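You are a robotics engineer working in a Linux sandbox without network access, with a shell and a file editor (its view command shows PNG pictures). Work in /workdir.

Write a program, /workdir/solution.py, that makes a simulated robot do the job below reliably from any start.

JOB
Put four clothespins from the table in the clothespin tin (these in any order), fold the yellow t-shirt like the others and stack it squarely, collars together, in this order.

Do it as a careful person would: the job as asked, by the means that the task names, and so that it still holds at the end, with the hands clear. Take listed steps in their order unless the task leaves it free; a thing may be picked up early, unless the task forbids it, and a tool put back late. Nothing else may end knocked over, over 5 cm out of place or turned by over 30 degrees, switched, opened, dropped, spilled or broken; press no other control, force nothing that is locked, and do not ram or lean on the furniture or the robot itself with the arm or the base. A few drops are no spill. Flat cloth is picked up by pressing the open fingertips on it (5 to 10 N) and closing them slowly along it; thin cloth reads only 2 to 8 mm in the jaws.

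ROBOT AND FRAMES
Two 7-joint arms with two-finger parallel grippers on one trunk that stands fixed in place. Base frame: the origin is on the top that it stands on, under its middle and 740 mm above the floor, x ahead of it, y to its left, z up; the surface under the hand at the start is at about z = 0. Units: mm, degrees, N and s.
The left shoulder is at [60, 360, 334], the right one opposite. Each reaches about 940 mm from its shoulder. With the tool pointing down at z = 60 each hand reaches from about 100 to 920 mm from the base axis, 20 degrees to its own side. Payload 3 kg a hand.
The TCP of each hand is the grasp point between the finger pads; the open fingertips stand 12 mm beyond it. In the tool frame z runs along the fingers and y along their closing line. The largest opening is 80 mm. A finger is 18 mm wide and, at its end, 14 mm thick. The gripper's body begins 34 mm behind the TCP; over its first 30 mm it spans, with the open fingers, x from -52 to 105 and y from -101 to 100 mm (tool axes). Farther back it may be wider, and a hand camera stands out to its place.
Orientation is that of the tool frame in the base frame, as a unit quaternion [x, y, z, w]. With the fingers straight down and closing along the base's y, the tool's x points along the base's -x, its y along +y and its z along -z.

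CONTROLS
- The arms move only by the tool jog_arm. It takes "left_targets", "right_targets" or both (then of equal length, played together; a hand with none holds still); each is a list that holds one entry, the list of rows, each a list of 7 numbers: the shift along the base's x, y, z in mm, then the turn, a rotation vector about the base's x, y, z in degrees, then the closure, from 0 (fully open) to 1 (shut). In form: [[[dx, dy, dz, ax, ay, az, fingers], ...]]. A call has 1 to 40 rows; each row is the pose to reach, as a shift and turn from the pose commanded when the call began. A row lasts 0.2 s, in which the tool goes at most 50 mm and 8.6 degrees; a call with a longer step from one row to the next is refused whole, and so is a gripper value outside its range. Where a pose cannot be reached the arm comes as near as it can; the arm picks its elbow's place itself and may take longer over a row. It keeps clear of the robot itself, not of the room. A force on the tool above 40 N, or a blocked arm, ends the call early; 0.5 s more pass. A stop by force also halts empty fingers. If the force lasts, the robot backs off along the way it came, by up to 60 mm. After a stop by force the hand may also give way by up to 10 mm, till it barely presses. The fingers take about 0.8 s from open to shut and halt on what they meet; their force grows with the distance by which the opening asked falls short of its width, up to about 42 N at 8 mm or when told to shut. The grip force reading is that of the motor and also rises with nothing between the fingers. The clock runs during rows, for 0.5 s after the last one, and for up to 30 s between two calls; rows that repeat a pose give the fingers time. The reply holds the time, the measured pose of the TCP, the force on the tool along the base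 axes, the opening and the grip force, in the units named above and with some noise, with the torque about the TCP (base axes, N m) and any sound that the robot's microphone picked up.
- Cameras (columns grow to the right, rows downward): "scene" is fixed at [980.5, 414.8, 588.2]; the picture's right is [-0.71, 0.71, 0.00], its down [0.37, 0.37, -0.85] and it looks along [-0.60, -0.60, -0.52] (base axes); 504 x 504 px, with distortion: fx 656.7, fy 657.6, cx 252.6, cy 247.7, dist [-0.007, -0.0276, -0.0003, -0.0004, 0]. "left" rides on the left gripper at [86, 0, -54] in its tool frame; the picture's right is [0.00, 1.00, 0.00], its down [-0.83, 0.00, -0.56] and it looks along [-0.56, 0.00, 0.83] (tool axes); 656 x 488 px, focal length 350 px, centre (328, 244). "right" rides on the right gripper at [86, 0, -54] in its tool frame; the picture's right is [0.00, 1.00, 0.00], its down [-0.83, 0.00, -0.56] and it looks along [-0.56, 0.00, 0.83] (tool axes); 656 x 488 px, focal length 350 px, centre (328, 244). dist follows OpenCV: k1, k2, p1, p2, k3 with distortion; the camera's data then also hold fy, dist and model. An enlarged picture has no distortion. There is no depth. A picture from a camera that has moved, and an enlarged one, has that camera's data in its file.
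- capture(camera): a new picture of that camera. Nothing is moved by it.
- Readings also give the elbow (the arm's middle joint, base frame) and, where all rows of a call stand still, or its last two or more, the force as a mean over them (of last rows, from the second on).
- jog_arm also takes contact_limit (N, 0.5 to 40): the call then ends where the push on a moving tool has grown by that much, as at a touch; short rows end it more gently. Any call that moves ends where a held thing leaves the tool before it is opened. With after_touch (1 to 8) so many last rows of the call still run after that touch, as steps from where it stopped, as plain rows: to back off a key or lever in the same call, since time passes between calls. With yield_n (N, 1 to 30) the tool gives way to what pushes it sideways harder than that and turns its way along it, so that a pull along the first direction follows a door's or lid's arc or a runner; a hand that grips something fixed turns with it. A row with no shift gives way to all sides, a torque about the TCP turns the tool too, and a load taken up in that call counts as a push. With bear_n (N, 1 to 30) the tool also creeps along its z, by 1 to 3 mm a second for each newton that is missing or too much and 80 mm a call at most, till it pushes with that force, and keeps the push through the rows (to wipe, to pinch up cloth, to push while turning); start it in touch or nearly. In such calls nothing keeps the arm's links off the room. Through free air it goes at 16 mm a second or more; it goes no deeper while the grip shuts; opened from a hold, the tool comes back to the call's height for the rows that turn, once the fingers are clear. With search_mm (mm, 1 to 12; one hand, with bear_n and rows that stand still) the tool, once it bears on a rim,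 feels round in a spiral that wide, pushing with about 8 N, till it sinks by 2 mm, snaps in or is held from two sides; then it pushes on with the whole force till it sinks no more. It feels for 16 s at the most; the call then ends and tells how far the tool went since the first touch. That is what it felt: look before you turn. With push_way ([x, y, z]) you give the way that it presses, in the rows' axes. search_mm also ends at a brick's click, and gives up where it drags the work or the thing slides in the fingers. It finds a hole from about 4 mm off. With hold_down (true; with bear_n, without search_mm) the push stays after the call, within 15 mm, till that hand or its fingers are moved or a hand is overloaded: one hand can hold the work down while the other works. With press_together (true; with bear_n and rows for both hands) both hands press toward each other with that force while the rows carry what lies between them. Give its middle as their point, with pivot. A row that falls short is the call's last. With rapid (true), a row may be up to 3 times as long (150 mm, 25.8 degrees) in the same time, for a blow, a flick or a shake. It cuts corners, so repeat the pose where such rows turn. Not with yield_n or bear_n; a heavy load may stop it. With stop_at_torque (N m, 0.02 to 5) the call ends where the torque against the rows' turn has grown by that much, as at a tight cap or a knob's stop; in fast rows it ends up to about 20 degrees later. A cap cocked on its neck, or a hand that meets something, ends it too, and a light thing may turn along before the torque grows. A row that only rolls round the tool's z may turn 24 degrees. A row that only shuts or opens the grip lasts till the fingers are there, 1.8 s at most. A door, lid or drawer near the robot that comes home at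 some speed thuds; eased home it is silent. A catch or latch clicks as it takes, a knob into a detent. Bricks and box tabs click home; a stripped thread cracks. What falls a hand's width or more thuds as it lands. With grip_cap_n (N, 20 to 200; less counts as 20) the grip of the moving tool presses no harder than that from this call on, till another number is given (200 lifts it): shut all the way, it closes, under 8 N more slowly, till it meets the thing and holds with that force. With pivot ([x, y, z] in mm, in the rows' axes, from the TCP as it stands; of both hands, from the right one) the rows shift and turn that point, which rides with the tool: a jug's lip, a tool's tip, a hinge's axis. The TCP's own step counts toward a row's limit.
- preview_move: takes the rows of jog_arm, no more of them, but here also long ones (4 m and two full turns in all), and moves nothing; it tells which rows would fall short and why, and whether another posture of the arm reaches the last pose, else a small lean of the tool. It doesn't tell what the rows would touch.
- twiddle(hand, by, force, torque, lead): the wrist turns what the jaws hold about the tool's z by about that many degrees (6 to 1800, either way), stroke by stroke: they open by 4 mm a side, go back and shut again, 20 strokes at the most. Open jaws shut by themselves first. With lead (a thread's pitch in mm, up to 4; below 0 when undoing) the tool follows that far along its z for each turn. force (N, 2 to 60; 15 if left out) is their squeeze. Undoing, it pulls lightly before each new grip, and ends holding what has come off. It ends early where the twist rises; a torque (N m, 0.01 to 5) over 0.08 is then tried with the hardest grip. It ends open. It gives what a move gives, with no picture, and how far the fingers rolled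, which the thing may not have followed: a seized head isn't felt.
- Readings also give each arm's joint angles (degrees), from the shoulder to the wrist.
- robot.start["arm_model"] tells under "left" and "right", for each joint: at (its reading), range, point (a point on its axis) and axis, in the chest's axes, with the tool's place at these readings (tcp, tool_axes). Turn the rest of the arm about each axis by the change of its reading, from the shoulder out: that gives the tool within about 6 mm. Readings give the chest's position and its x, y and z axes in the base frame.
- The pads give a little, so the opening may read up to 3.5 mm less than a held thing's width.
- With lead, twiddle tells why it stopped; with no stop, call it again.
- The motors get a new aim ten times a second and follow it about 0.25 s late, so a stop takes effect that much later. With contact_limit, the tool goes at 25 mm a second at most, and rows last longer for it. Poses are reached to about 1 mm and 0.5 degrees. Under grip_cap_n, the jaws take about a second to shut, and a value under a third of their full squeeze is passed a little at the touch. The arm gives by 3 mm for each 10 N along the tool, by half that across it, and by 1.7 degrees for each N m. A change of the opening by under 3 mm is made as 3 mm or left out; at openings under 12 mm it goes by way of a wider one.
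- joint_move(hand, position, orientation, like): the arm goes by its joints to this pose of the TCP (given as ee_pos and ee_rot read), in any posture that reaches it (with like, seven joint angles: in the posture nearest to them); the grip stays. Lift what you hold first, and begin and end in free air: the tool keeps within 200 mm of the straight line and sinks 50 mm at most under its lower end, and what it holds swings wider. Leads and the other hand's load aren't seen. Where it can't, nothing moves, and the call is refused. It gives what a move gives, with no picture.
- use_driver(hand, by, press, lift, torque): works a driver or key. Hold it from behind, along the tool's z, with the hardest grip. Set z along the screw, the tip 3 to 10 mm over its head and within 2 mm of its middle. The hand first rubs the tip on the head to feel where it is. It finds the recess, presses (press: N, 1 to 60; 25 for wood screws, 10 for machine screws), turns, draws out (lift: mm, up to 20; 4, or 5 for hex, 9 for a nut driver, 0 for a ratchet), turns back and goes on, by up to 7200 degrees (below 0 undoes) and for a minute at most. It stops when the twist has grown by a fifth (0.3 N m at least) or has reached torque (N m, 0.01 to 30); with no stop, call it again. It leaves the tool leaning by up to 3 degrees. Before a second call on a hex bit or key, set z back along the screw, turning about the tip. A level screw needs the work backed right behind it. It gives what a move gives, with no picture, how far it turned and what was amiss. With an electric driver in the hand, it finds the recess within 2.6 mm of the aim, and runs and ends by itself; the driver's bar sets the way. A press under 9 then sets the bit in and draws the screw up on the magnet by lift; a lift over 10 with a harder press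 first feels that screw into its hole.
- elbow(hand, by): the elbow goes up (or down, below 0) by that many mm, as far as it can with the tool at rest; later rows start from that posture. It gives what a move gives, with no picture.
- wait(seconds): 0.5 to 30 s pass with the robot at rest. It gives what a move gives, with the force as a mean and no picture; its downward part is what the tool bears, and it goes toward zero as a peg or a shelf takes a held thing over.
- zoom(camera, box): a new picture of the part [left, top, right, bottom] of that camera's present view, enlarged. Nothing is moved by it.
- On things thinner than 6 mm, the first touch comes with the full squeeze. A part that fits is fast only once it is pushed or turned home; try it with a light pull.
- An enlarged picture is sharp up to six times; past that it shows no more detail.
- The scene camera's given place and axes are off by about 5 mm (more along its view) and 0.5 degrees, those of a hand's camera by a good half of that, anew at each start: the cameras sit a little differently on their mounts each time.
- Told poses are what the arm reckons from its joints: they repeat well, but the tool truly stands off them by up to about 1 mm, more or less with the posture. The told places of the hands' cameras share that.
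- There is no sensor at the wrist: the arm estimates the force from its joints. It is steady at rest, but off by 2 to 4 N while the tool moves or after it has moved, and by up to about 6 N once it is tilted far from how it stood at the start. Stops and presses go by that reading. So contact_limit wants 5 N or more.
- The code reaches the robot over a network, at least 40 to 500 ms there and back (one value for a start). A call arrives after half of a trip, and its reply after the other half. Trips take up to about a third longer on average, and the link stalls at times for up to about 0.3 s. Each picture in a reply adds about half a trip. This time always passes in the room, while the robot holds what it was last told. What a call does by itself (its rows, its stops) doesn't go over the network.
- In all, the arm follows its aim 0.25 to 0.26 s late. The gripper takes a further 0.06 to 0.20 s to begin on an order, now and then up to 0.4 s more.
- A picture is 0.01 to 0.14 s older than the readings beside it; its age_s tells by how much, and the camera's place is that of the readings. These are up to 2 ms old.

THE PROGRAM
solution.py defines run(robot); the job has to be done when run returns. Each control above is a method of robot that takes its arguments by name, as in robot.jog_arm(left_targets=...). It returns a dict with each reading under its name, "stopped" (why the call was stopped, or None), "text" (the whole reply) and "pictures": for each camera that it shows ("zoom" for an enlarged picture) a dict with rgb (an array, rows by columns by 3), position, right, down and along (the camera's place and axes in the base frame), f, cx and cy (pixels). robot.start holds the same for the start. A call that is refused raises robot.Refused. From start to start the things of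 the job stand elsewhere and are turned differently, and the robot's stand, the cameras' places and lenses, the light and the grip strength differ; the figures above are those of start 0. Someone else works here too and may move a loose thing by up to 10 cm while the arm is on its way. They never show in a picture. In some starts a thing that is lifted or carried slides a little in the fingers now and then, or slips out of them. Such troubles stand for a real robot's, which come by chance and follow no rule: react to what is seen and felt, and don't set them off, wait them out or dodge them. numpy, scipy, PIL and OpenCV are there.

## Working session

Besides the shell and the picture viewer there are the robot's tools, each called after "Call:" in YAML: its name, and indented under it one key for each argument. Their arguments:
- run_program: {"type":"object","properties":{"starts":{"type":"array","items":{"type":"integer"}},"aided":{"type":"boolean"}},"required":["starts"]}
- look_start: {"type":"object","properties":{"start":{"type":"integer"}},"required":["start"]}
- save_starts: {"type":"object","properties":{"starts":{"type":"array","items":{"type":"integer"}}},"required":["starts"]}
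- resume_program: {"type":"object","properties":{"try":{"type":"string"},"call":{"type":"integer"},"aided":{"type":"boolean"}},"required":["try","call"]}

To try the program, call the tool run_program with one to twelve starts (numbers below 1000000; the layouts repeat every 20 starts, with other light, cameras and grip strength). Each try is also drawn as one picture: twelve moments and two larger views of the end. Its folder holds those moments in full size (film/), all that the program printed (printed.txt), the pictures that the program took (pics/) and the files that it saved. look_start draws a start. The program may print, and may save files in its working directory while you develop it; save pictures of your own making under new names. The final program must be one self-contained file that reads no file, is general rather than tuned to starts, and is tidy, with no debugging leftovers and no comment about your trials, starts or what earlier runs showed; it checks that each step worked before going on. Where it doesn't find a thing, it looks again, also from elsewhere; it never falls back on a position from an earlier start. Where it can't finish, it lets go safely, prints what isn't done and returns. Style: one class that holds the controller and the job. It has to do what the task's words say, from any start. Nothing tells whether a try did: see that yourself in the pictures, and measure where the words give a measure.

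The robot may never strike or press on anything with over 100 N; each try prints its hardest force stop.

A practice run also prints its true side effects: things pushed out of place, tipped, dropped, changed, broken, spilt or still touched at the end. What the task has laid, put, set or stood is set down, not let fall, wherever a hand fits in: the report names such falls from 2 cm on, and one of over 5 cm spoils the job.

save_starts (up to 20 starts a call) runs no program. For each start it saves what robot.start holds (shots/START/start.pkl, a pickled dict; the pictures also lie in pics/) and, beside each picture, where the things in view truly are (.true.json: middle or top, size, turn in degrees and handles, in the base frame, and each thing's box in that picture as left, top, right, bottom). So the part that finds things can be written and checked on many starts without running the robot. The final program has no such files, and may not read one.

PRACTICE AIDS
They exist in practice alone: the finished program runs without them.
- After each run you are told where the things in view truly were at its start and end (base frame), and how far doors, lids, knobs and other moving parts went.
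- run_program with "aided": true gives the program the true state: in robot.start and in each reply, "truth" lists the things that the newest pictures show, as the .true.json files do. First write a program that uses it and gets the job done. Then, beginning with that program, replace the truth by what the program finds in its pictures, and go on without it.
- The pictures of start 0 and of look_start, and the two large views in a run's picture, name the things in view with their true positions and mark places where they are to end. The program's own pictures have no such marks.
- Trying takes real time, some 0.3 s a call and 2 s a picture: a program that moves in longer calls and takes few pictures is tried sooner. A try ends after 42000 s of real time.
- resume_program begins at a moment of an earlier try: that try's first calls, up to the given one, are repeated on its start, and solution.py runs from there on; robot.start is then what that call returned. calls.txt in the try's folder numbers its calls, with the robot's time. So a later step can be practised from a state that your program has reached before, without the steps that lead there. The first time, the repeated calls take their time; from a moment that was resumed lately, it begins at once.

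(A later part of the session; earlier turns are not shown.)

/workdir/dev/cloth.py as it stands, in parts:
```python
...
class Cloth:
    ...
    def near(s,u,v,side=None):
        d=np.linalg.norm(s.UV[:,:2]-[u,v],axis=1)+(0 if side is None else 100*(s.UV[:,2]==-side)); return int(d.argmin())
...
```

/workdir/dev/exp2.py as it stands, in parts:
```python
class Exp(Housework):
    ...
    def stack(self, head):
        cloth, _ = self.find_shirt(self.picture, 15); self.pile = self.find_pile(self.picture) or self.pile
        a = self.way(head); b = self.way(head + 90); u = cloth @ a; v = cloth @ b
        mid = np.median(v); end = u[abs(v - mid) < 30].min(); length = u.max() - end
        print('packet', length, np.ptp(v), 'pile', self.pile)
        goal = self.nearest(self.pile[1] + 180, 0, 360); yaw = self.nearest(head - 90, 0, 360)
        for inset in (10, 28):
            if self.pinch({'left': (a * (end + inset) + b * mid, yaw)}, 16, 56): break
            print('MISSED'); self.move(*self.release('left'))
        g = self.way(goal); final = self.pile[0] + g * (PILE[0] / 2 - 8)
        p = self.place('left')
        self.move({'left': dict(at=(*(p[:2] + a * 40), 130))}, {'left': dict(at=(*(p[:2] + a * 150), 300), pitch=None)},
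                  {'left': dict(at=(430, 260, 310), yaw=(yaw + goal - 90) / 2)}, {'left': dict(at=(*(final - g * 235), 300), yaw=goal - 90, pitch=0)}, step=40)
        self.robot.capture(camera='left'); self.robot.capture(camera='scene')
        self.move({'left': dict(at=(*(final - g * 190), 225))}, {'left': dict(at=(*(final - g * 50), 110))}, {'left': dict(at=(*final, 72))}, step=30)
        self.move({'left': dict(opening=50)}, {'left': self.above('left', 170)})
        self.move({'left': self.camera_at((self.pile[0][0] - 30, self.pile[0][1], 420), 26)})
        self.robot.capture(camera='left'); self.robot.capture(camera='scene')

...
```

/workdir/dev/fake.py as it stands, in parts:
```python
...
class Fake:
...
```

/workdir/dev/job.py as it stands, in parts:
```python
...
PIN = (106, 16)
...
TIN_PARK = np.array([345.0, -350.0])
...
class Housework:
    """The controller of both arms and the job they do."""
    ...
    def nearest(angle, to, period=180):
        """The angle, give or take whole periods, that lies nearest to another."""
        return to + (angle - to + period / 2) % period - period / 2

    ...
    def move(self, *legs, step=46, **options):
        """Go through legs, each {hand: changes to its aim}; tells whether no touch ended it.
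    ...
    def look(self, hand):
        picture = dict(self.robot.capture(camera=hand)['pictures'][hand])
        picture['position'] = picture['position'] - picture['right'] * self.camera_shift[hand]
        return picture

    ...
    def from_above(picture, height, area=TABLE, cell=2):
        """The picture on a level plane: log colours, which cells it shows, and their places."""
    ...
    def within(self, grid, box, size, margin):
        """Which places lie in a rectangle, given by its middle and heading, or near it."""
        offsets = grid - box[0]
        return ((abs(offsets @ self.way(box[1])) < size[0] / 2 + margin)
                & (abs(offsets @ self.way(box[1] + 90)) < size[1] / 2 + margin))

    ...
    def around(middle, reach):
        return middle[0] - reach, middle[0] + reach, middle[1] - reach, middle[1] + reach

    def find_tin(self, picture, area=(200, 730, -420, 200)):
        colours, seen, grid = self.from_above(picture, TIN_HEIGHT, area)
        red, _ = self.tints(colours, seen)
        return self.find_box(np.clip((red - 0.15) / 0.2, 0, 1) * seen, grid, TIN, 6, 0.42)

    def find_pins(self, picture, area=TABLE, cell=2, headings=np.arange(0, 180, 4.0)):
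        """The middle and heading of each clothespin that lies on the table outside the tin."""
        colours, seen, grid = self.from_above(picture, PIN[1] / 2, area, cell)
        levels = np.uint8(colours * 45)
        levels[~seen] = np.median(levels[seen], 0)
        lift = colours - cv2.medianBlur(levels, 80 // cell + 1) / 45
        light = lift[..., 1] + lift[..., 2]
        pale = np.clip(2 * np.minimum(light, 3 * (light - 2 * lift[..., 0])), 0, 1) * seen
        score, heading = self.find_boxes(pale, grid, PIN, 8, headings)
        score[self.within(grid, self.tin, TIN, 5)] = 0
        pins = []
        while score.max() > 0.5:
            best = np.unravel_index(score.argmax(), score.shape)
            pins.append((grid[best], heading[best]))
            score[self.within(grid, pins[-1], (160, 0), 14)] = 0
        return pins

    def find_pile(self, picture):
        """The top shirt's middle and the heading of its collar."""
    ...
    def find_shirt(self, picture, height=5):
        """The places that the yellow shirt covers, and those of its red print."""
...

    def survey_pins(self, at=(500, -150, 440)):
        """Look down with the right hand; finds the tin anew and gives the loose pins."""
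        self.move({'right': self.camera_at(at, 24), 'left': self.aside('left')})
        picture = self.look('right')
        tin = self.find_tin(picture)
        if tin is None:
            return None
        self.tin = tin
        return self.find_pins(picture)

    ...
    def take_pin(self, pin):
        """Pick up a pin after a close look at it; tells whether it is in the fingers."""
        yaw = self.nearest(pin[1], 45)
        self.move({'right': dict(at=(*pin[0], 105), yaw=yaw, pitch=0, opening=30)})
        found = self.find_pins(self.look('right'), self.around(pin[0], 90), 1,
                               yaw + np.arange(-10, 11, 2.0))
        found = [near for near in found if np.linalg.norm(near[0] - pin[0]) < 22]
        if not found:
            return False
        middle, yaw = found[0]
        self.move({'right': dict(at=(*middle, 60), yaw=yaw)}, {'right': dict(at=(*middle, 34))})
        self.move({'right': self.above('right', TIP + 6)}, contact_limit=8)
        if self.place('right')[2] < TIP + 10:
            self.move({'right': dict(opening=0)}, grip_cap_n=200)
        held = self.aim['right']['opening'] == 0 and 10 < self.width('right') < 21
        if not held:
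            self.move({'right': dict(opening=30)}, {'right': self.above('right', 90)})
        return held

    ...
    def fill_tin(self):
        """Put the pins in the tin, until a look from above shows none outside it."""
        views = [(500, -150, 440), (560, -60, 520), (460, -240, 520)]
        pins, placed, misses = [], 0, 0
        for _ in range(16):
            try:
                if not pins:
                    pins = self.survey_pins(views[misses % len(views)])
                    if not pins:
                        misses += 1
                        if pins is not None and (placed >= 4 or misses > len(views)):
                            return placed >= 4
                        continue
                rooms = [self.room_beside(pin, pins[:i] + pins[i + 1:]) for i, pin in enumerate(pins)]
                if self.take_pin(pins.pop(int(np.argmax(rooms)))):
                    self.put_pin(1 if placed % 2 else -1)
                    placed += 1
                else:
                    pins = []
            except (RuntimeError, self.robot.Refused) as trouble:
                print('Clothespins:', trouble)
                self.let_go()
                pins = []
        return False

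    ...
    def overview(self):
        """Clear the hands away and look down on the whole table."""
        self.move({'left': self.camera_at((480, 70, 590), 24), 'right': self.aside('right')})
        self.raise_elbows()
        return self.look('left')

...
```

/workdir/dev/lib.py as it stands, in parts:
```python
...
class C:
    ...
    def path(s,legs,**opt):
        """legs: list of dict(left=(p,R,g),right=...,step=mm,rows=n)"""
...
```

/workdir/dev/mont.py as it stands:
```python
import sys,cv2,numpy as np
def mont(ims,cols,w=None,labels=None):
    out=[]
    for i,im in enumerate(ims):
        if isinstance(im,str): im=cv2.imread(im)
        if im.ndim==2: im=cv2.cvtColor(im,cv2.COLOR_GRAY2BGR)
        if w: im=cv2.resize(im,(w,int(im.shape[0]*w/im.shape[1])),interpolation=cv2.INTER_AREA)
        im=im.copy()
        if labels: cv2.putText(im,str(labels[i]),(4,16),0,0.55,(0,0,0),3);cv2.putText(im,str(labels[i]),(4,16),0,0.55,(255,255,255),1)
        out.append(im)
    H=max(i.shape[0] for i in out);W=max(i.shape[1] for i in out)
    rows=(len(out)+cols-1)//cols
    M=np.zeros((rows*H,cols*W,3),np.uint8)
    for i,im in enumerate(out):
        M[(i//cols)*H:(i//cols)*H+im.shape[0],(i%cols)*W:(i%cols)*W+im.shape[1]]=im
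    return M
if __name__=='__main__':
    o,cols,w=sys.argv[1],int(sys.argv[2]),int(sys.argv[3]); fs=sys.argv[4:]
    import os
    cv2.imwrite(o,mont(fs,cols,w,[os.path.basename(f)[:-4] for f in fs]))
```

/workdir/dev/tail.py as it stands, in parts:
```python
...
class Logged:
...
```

View /tmp/a.png

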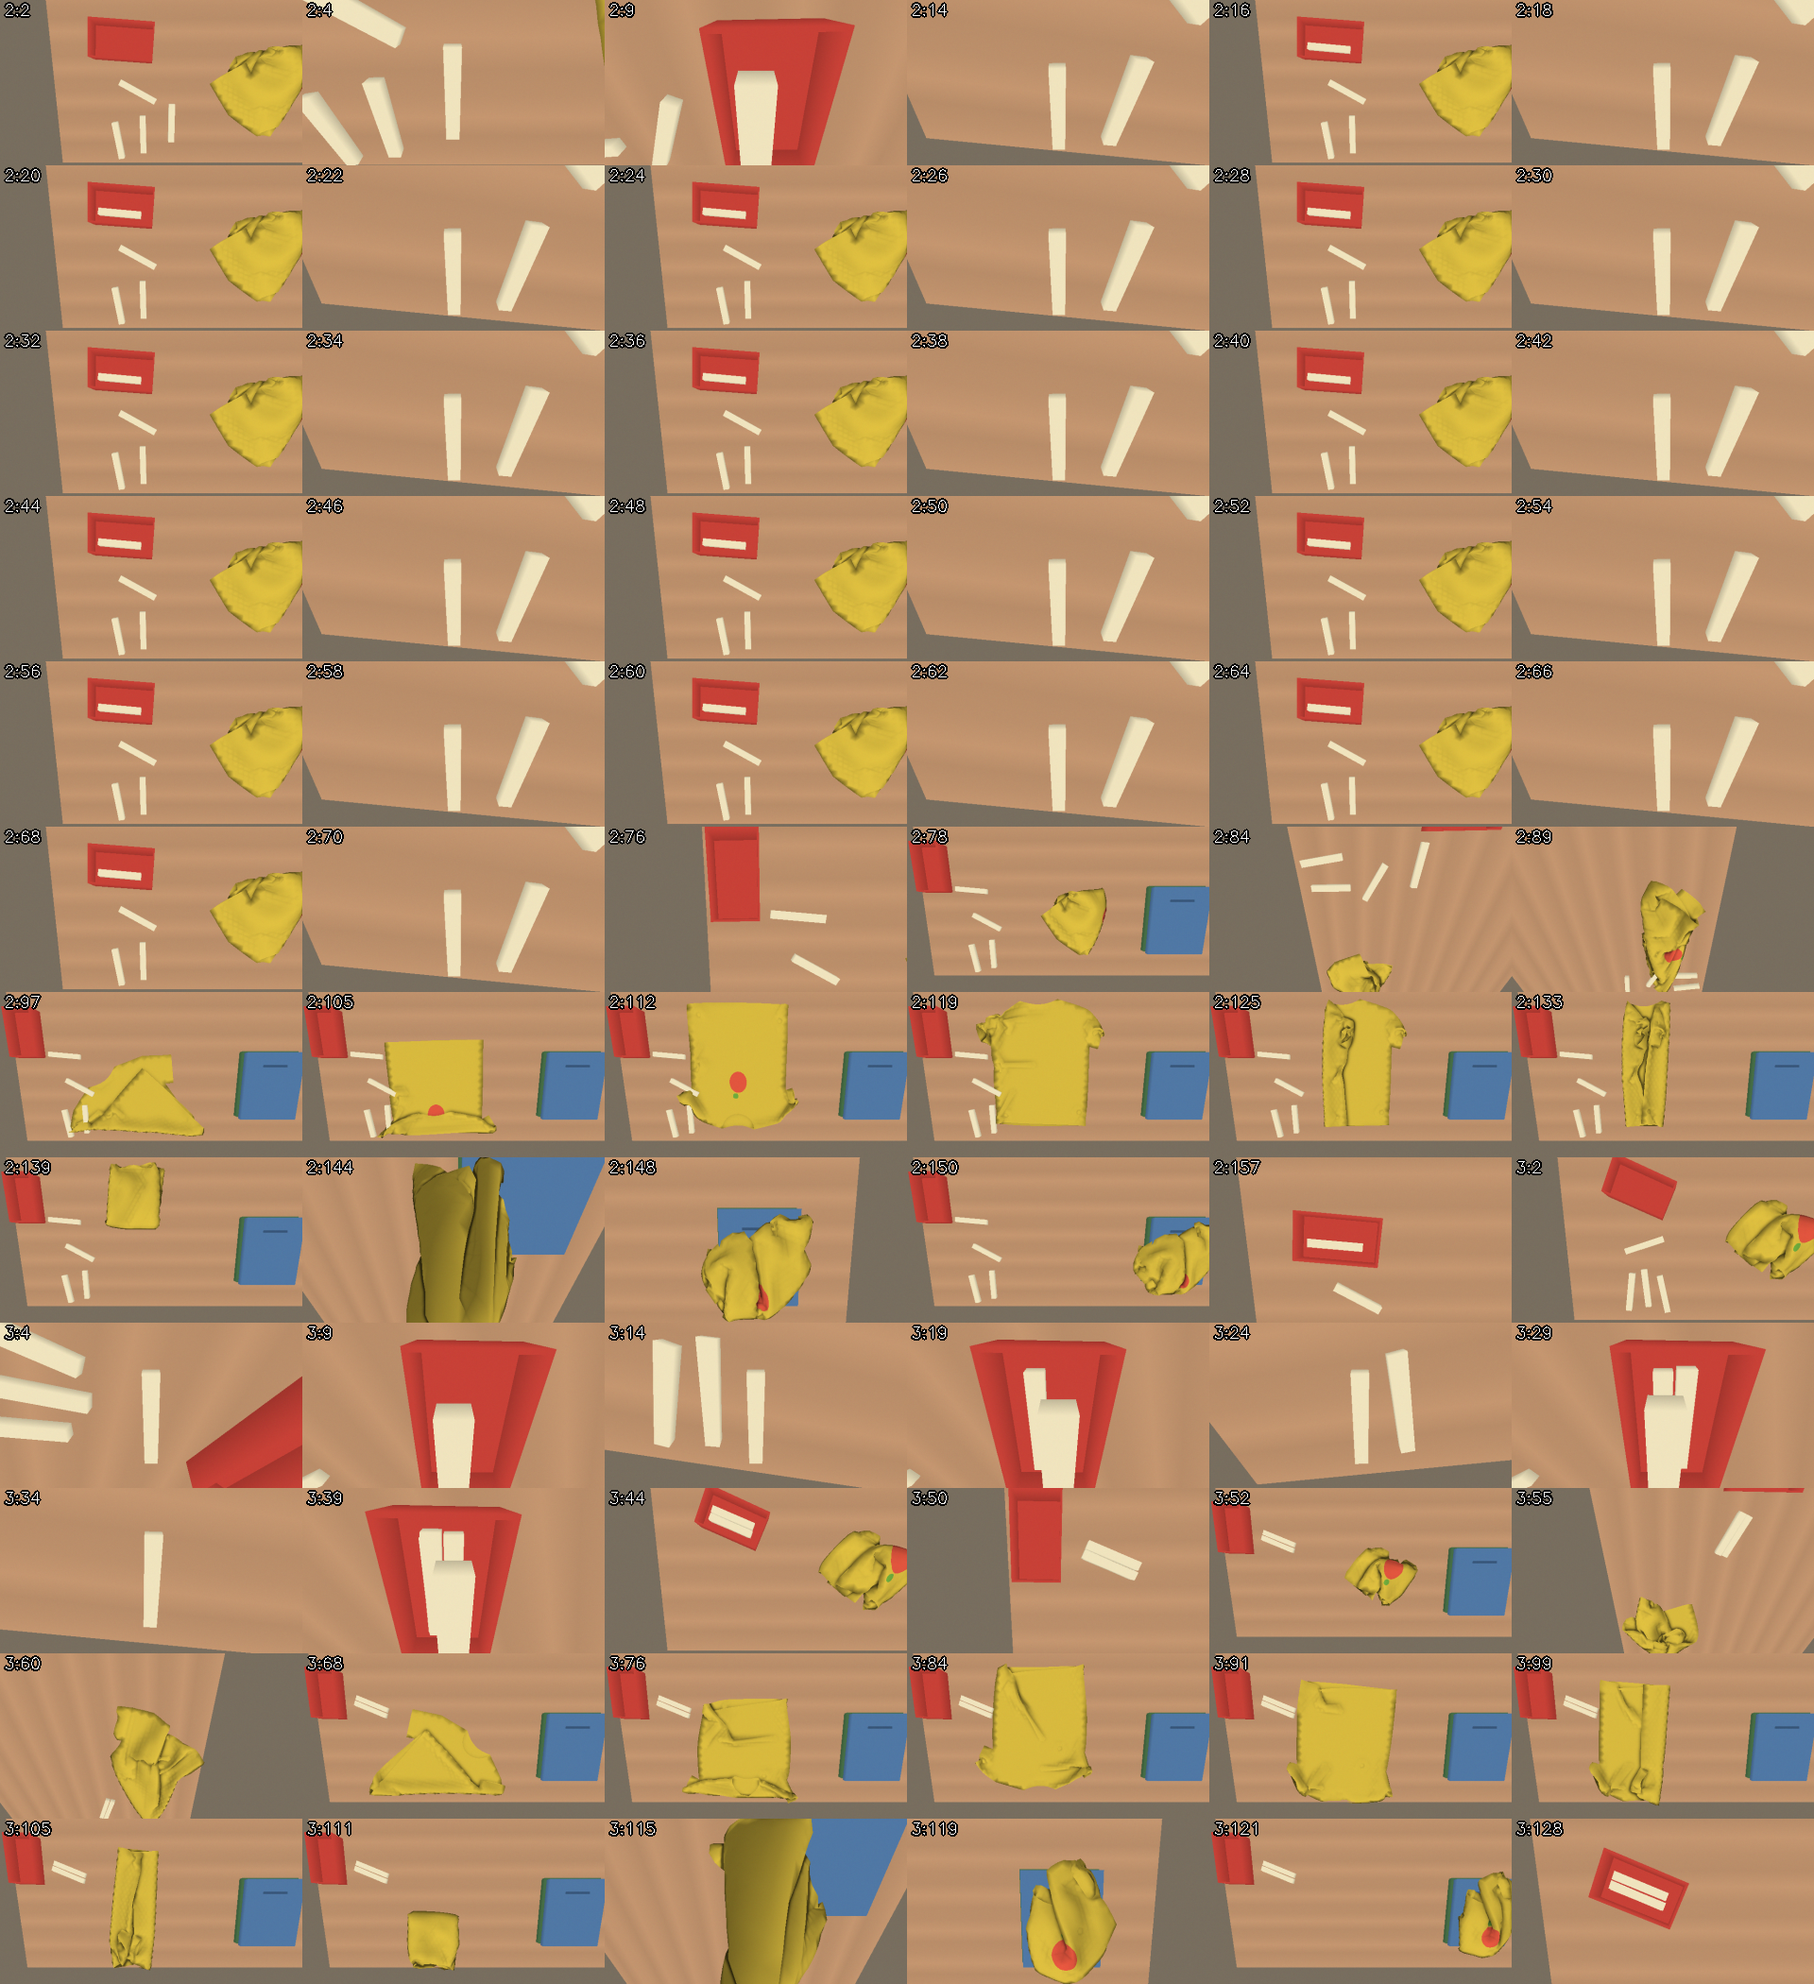

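```bash
cd /workdir; cat > /tmp/t1.py <<'E'
import sys;sys.path.insert(0,'/workdir/dev')
from fake import *
import job
r=Fake(2,pins=True); H=job.Housework(r); pins=H.survey_pins(); print(pins, r.pins)
for pin in pins:
    yaw=H.nearest(pin[1],45); H.move({'right': dict(at=(*pin[0], 105), yaw=yaw, pitch=0, opening=30)})
    print(pin,H.find_pins(H.look('right'), H.around(pin[0], 90), 1, yaw + np.arange(-10, 11, 2.0)))
E
python3 /tmp/t1.py; ls runs/00[456]*/pics | head -80
```

```text
[(array([ 640., -174.]), np.float64(0.0)), (array([ 524., -186.]), np.float64(60.0)), (array([610., -94.]), np.float64(0.0)), (array([ 642., -244.]), np.float64(8.0))] [[array([ 658., -242.]), 9.0, 0], [array([ 523., -186.]), 61.0, 0], [array([ 641., -173.]), 1.0, 0], [array([608., -95.]), 0.0, 0]]
(array([ 640., -174.]), np.float64(0.0)) [(array([ 643., -173.]), np.float64(2.0)), (array([ 666., -242.]), np.float64(6.0))]
(array([ 524., -186.]), np.float64(60.0)) [(array([ 523., -186.]), np.float64(60.0))]
(array([610., -94.]), np.float64(0.0)) [(array([616., -95.]), np.float64(0.0))]
(array([ 642., -244.]), np.float64(8.0)) [(array([ 666., -241.]), np.float64(8.0)), (array([ 640., -173.]), np.float64(4.0))]
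runs/004_start0/pics:
000_left.json
000_left.png
000_right.json
000_right.png
000_scene.json
000_scene.png
005_right.json
005_right.png
008_right.json
008_right.png
010_right.json
010_right.png
013_right.json
013_right.png
015_right.json
015_right.png
018_left.json
018_left.png
019_scene.json
019_scene.png
021_left.json
021_left.png

runs/004_start1/pics:
000_left.json
000_left.png
000_right.json
000_right.png
000_scene.json
000_scene.png
005_right.json
005_right.png
008_right.json
008_right.png
010_right.json
010_right.png
013_right.json
013_right.png
015_right.json
015_right.png
018_left.json
018_left.png
019_scene.json
019_scene.png
021_left.json
021_left.png

runs/004_start3/pics:
000_left.json
000_left.png
000_right.json
000_right.png
000_scene.json
000_scene.png
005_right.json
005_right.png
008_right.json
008_right.png
010_right.json
010_right.png
013_right.json
013_right.png
015_right.json
015_right.png
018_left.json
018_left.png
019_scene.json
019_scene.png
021_left.json
021_left.png

runs/005_start16/pics:
000_left.json
000_left.png
000_right.json
000_right.png
000_scene.json
000_scene.png
005_right.json
```

```bash
cd /workdir; python3 - <<'E'
s=open('dev/job.py').read()
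s=s.replace("def survey_pins(self, at=(500, -150, 440)):","def survey_pins(self, at=(515, -150, 500)):").replace("views = [(500, -150, 440), (560, -60, 520), (460, -240, 520)]","views = [(515, -150, 500), (560, -60, 540), (460, -240, 560)]")
s=s.replace("found = [near for near in found if np.linalg.norm(near[0] - pin[0]) < 22]","found = [near for near in found if self.within(near[0], pin, (70, 28), 0)]")
s=s.replace("self.from_above(picture, PIN[1] / 2, area, cell)","self.from_above(picture, PIN[1] * 0.7, area, cell)")
open('dev/job.py','w').write(s)
s=open('dev/exp2.py').read()
s=s.replace("yaw = self.nearest(head - 90, 0, 360)","yaw = self.nearest(head, -90); swing = self.nearest(goal - head, 90, 360); last = yaw + swing")
s=s.replace("yaw=(yaw + goal - 90) / 2)","yaw=(yaw + last) / 2)").replace("yaw=goal - 90, pitch=0)","yaw=last, pitch=0)")
s=s.replace("yaw = self.nearest(head, -90); swing","yaw = self.nearest(head + 90, -90); swing")
open('dev/exp2.py','w').write(s)
E
cat > dev/realpics.py <<'E'
import sys,json,glob,pickle,cv2,numpy as np;sys.path.insert(0,'/workdir/dev')
def load(f):
    j=json.load(open(f[:-4]+'.json')); p={k:(np.array(v) if isinstance(v,list) else v) for k,v in j.items()}; p['rgb']=cv2.imread(f)[...,::-1].copy(); return p
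class R:
    def __init__(s,k=0): s.start=pickle.load(open(f'/workdir/shots/{k}/start.pkl','rb'))
E
cat runs/004_start0/pics/021_left.json; echo
cat > /tmp/t2.py <<'E'
import sys;sys.path.insert(0,'/workdir/dev')
from realpics import *
import job
from mont import mont
np.set_printoptions(precision=0,suppress=True)
ims=[]
for k in range(20):
    r=R(k); H=job.Housework(r); th=json.load(open(f'shots/{k}/pics/000_right.true.json'))['things']
    T=lambda n:[(np.array(t['centre'][:2]),t['yaw']) for t in th if t['name']==n and 'centre' in t]
    tin=H.find_tin(r.start['pictures']['right']); H.tin=(T('clothespin tin') or [((400,-170),90)])[0]
    pins=H.find_pins(r.start['pictures']['right'])
    th=json.load(open(f'shots/{k}/pics/000_left.true.json'))['things']
    print(k,'shift',{h:round(v,1) for h,v in H.camera_shift.items()},'tin',tin,H.tin,'pins',len(pins),'pile',H.find_pile(r.start['pictures']['left']),T('folded blue t-shirt'))
    p=r.start['pictures']['left']; cloth,ink=H.find_shirt(p); im=p['rgb'][...,::-1].copy()
    d=np.c_[cloth,np.full(len(cloth),5)]-p['position']; uv=np.c_[p['cx']+350*(d@p['right'])/(d@p['along']),p['cy']+350*(d@p['down'])/(d@p['along'])].astype(int)
    m=np.zeros(im.shape[:2],np.uint8); m[uv[:,1].clip(0,487),uv[:,0].clip(0,655)]=1; m=cv2.morphologyEx(m,cv2.MORPH_CLOSE,np.ones((7,7)))
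    cv2.drawContours(im,cv2.findContours(m,0,1)[0],-1,(255,0,255),2); ims.append(im[:340])
cv2.imwrite('/tmp/a.png',mont(ims,5,360,[str(k) for k in range(20)]))
E
rm -f /tmp/a.png; python3 /tmp/t2.py 2>&1 | sed 's/np.float64//g;s/array//g'
```

```text
{"position": [499.3, 380.3, 419.3], "right": [0.9948, -0.1021, 0.0031], "down": [-0.0026, 0.0058, 1.0], "along": [-0.1021, -0.9947, 0.0055], "f": 350.0, "cx": 328.0, "cy": 244.0, "age_s": 0.048}
0 shift {'left': (0.4), 'right': (1.0)} tin None (([ 392., -165.]), 89.0) pins 4 pile None [(([486., 478.]), 67.0)]
1 shift {'left': (-0.2), 'right': (0.6)} tin None (([ 383., -157.]), 93.0) pins 4 pile None []
2 shift {'left': (0.3), 'right': (1.2)} tin None (([ 401., -220.]), 86.0) pins 4 pile None []
3 shift {'left': (-0.6), 'right': (0.0)} tin (([ 374., -204.]), (66.0)) (([ 379., -204.]), 67.0) pins 4 pile None []
4 shift {'left': (-1.4), 'right': (-0.8)} tin (([ 386., -232.]), (85.0)) (([ 391., -227.]), 85.0) pins 4 pile None []
5 shift {'left': (-1.4), 'right': (2.6)} tin (([ 372., -220.]), (110.0)) (([ 377., -223.]), 110.0) pins 4 pile None [(([489., 493.]), 119.0)]
Traceback (most recent call last):
  File "/tmp/t2.py", line 14, in <module>
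    p=r.start['pictures']['left']; cloth,ink=H.find_shirt(p); im=p['rgb'][...,::-1].copy()
                                             ~~~~~~~~~~~~^^^
  File "/workdir/dev/job.py", line 287, in find_shirt
    raise RuntimeError('the yellow shirt is not in view')
RuntimeError: the yellow shirt is not in view
```

View /tmp/a.png

```text
The path /tmp/a.png does not exist. Please provide a valid path.
```

```bash
cd /workdir; sed -i 's/^    p=r.start\[.pictures.\]\[.left.\]; cloth,ink=H.find_shirt(p); /    p=r.start["pictures"]["left"]\n    try: cloth,ink=H.find_shirt(p)\n    except RuntimeError: cloth=np.zeros((1,2))\n    /' /tmp/t2.py; rm -f /tmp/a.png; python3 /tmp/t2.py 2>&1 | sed 's/np.float64//g;s/array//g'
```

```text
0 shift {'left': (0.4), 'right': (1.0)} tin None (([ 392., -165.]), 89.0) pins 4 pile None [(([486., 478.]), 67.0)]
1 shift {'left': (-0.2), 'right': (0.6)} tin None (([ 383., -157.]), 93.0) pins 4 pile None []
2 shift {'left': (0.3), 'right': (1.2)} tin None (([ 401., -220.]), 86.0) pins 4 pile None []
3 shift {'left': (-0.6), 'right': (0.0)} tin (([ 374., -204.]), (66.0)) (([ 379., -204.]), 67.0) pins 4 pile None []
4 shift {'left': (-1.4), 'right': (-0.8)} tin (([ 386., -232.]), (85.0)) (([ 391., -227.]), 85.0) pins 4 pile None []
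5 shift {'left': (-1.4), 'right': (2.6)} tin (([ 372., -220.]), (110.0)) (([ 377., -223.]), 110.0) pins 4 pile None [(([489., 493.]), 119.0)]
6 shift {'left': (-5.0), 'right': (0.8)} tin None (([ 385., -235.]), 122.0) pins 4 pile None []
7 shift {'left': (0.3), 'right': (2.4)} tin None (([ 435., -190.]), 80.0) pins 3 pile None []
8 shift {'left': (-2.0), 'right': (-2.4)} tin None (([ 446., -150.]), 93.0) pins 4 pile None []
9 shift {'left': (0.0), 'right': (0.0)} tin None (([ 389., -211.]), 69.0) pins 4 pile None []
10 shift {'left': (-2.7), 'right': (0.3)} tin None (([ 388., -138.]), 64.0) pins 4 pile None []
11 shift {'left': (-1.0), 'right': (4.5)} tin None (([ 413., -118.]), 93.0) pins 4 pile None [(([551., 457.]), 75.0)]
12 shift {'left': (-2.6), 'right': (2.1)} tin None (([ 445., -176.]), 83.0) pins 4 pile None [(([548., 510.]), 99.0)]
13 shift {'left': (-0.2), 'right': (0.4)} tin (([ 440., -246.]), (94.0)) (([ 439., -245.]), 94.0) pins 4 pile None []
14 shift {'left': (-2.6), 'right': (-0.3)} tin None (([ 427., -202.]), 70.0) pins 4 pile None []
15 shift {'left': (-2.1), 'right': (-0.8)} tin None (([ 396., -218.]), 57.0) pins 4 pile None []
16 shift {'left': (-1.8), 'right': (1.8)} tin None (([ 392., -152.]), 117.0) pins 4 pile None []
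17 shift {'left': (-0.2), 'right': (1.4)} tin (([ 404., -250.]), (107.0)) (([ 404., -249.]), 107.0) pins 4 pile None []
18 shift {'left': (1.5), 'right': (0.4)} tin None (([ 390., -162.]), 123.0) pins 4 pile None []
19 shift {'left': (1.4), 'right': (2.4)} tin None (([ 420., -228.]), 86.0) pins 4 pile None [(([487., 453.]), 78.0)]
```

View /tmp/a.png

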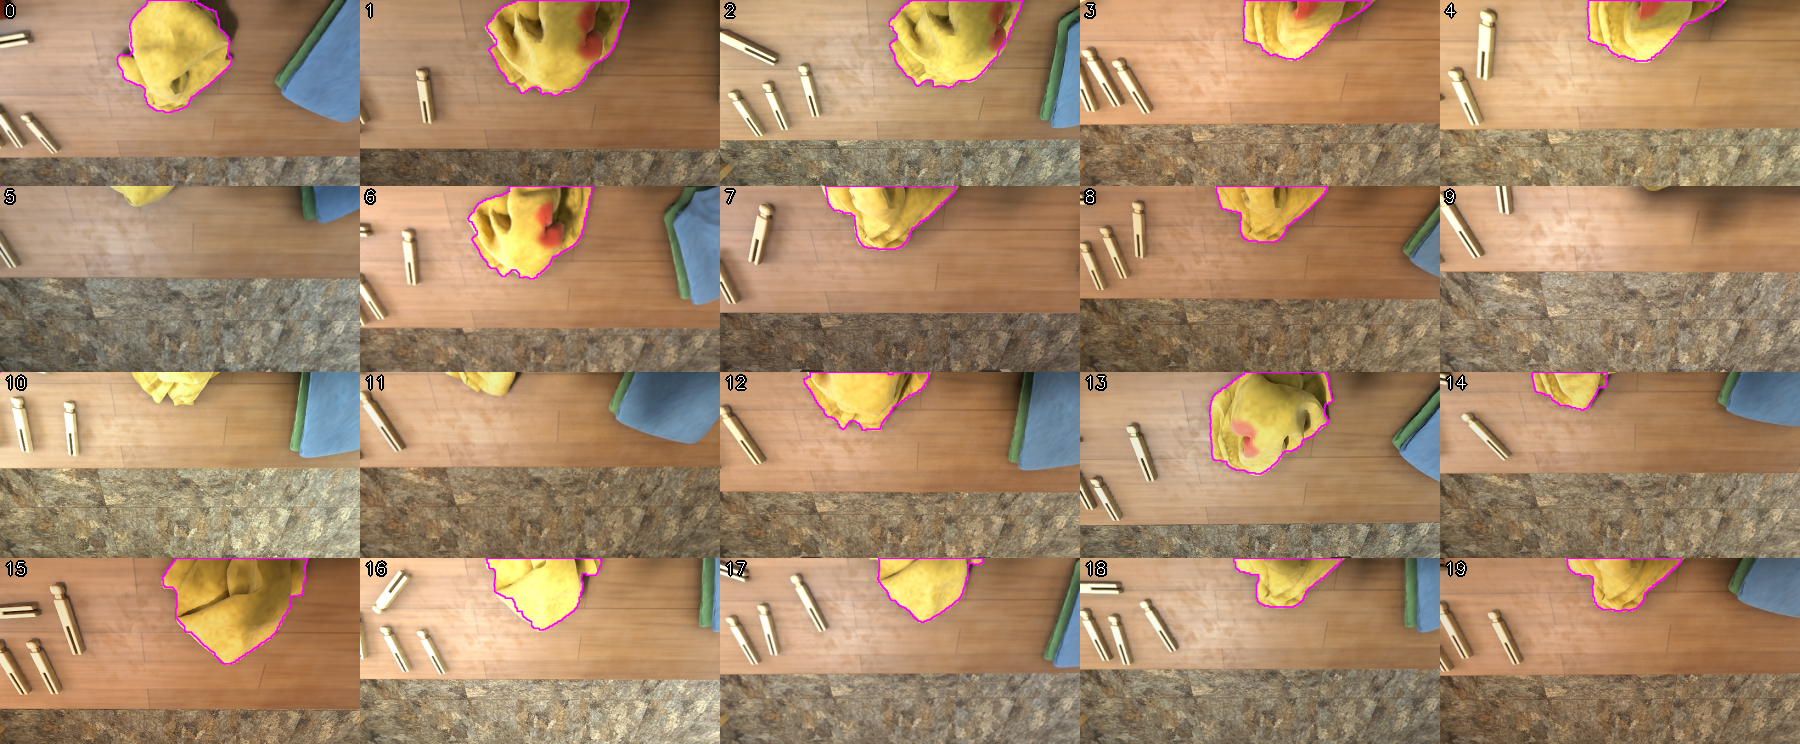

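```bash
cd /workdir; cat > dev/exp0.py <<'E'


def run(robot):
    H = Housework(Logged(robot))
    print('pins', H.survey_pins(), 'tin', H.tin)
    H.tin = H.tin or (TIN_PARK, 0)
    p = H.overview(); print('pile', H.find_pile(p)); c, i = H.find_shirt(p); print('shirt', c.mean(0), len(c) * 4, len(i) * 4)
E
cat dev/job.py dev/tail.py dev/exp0.py > solution.py
```

```text
(no output)
```

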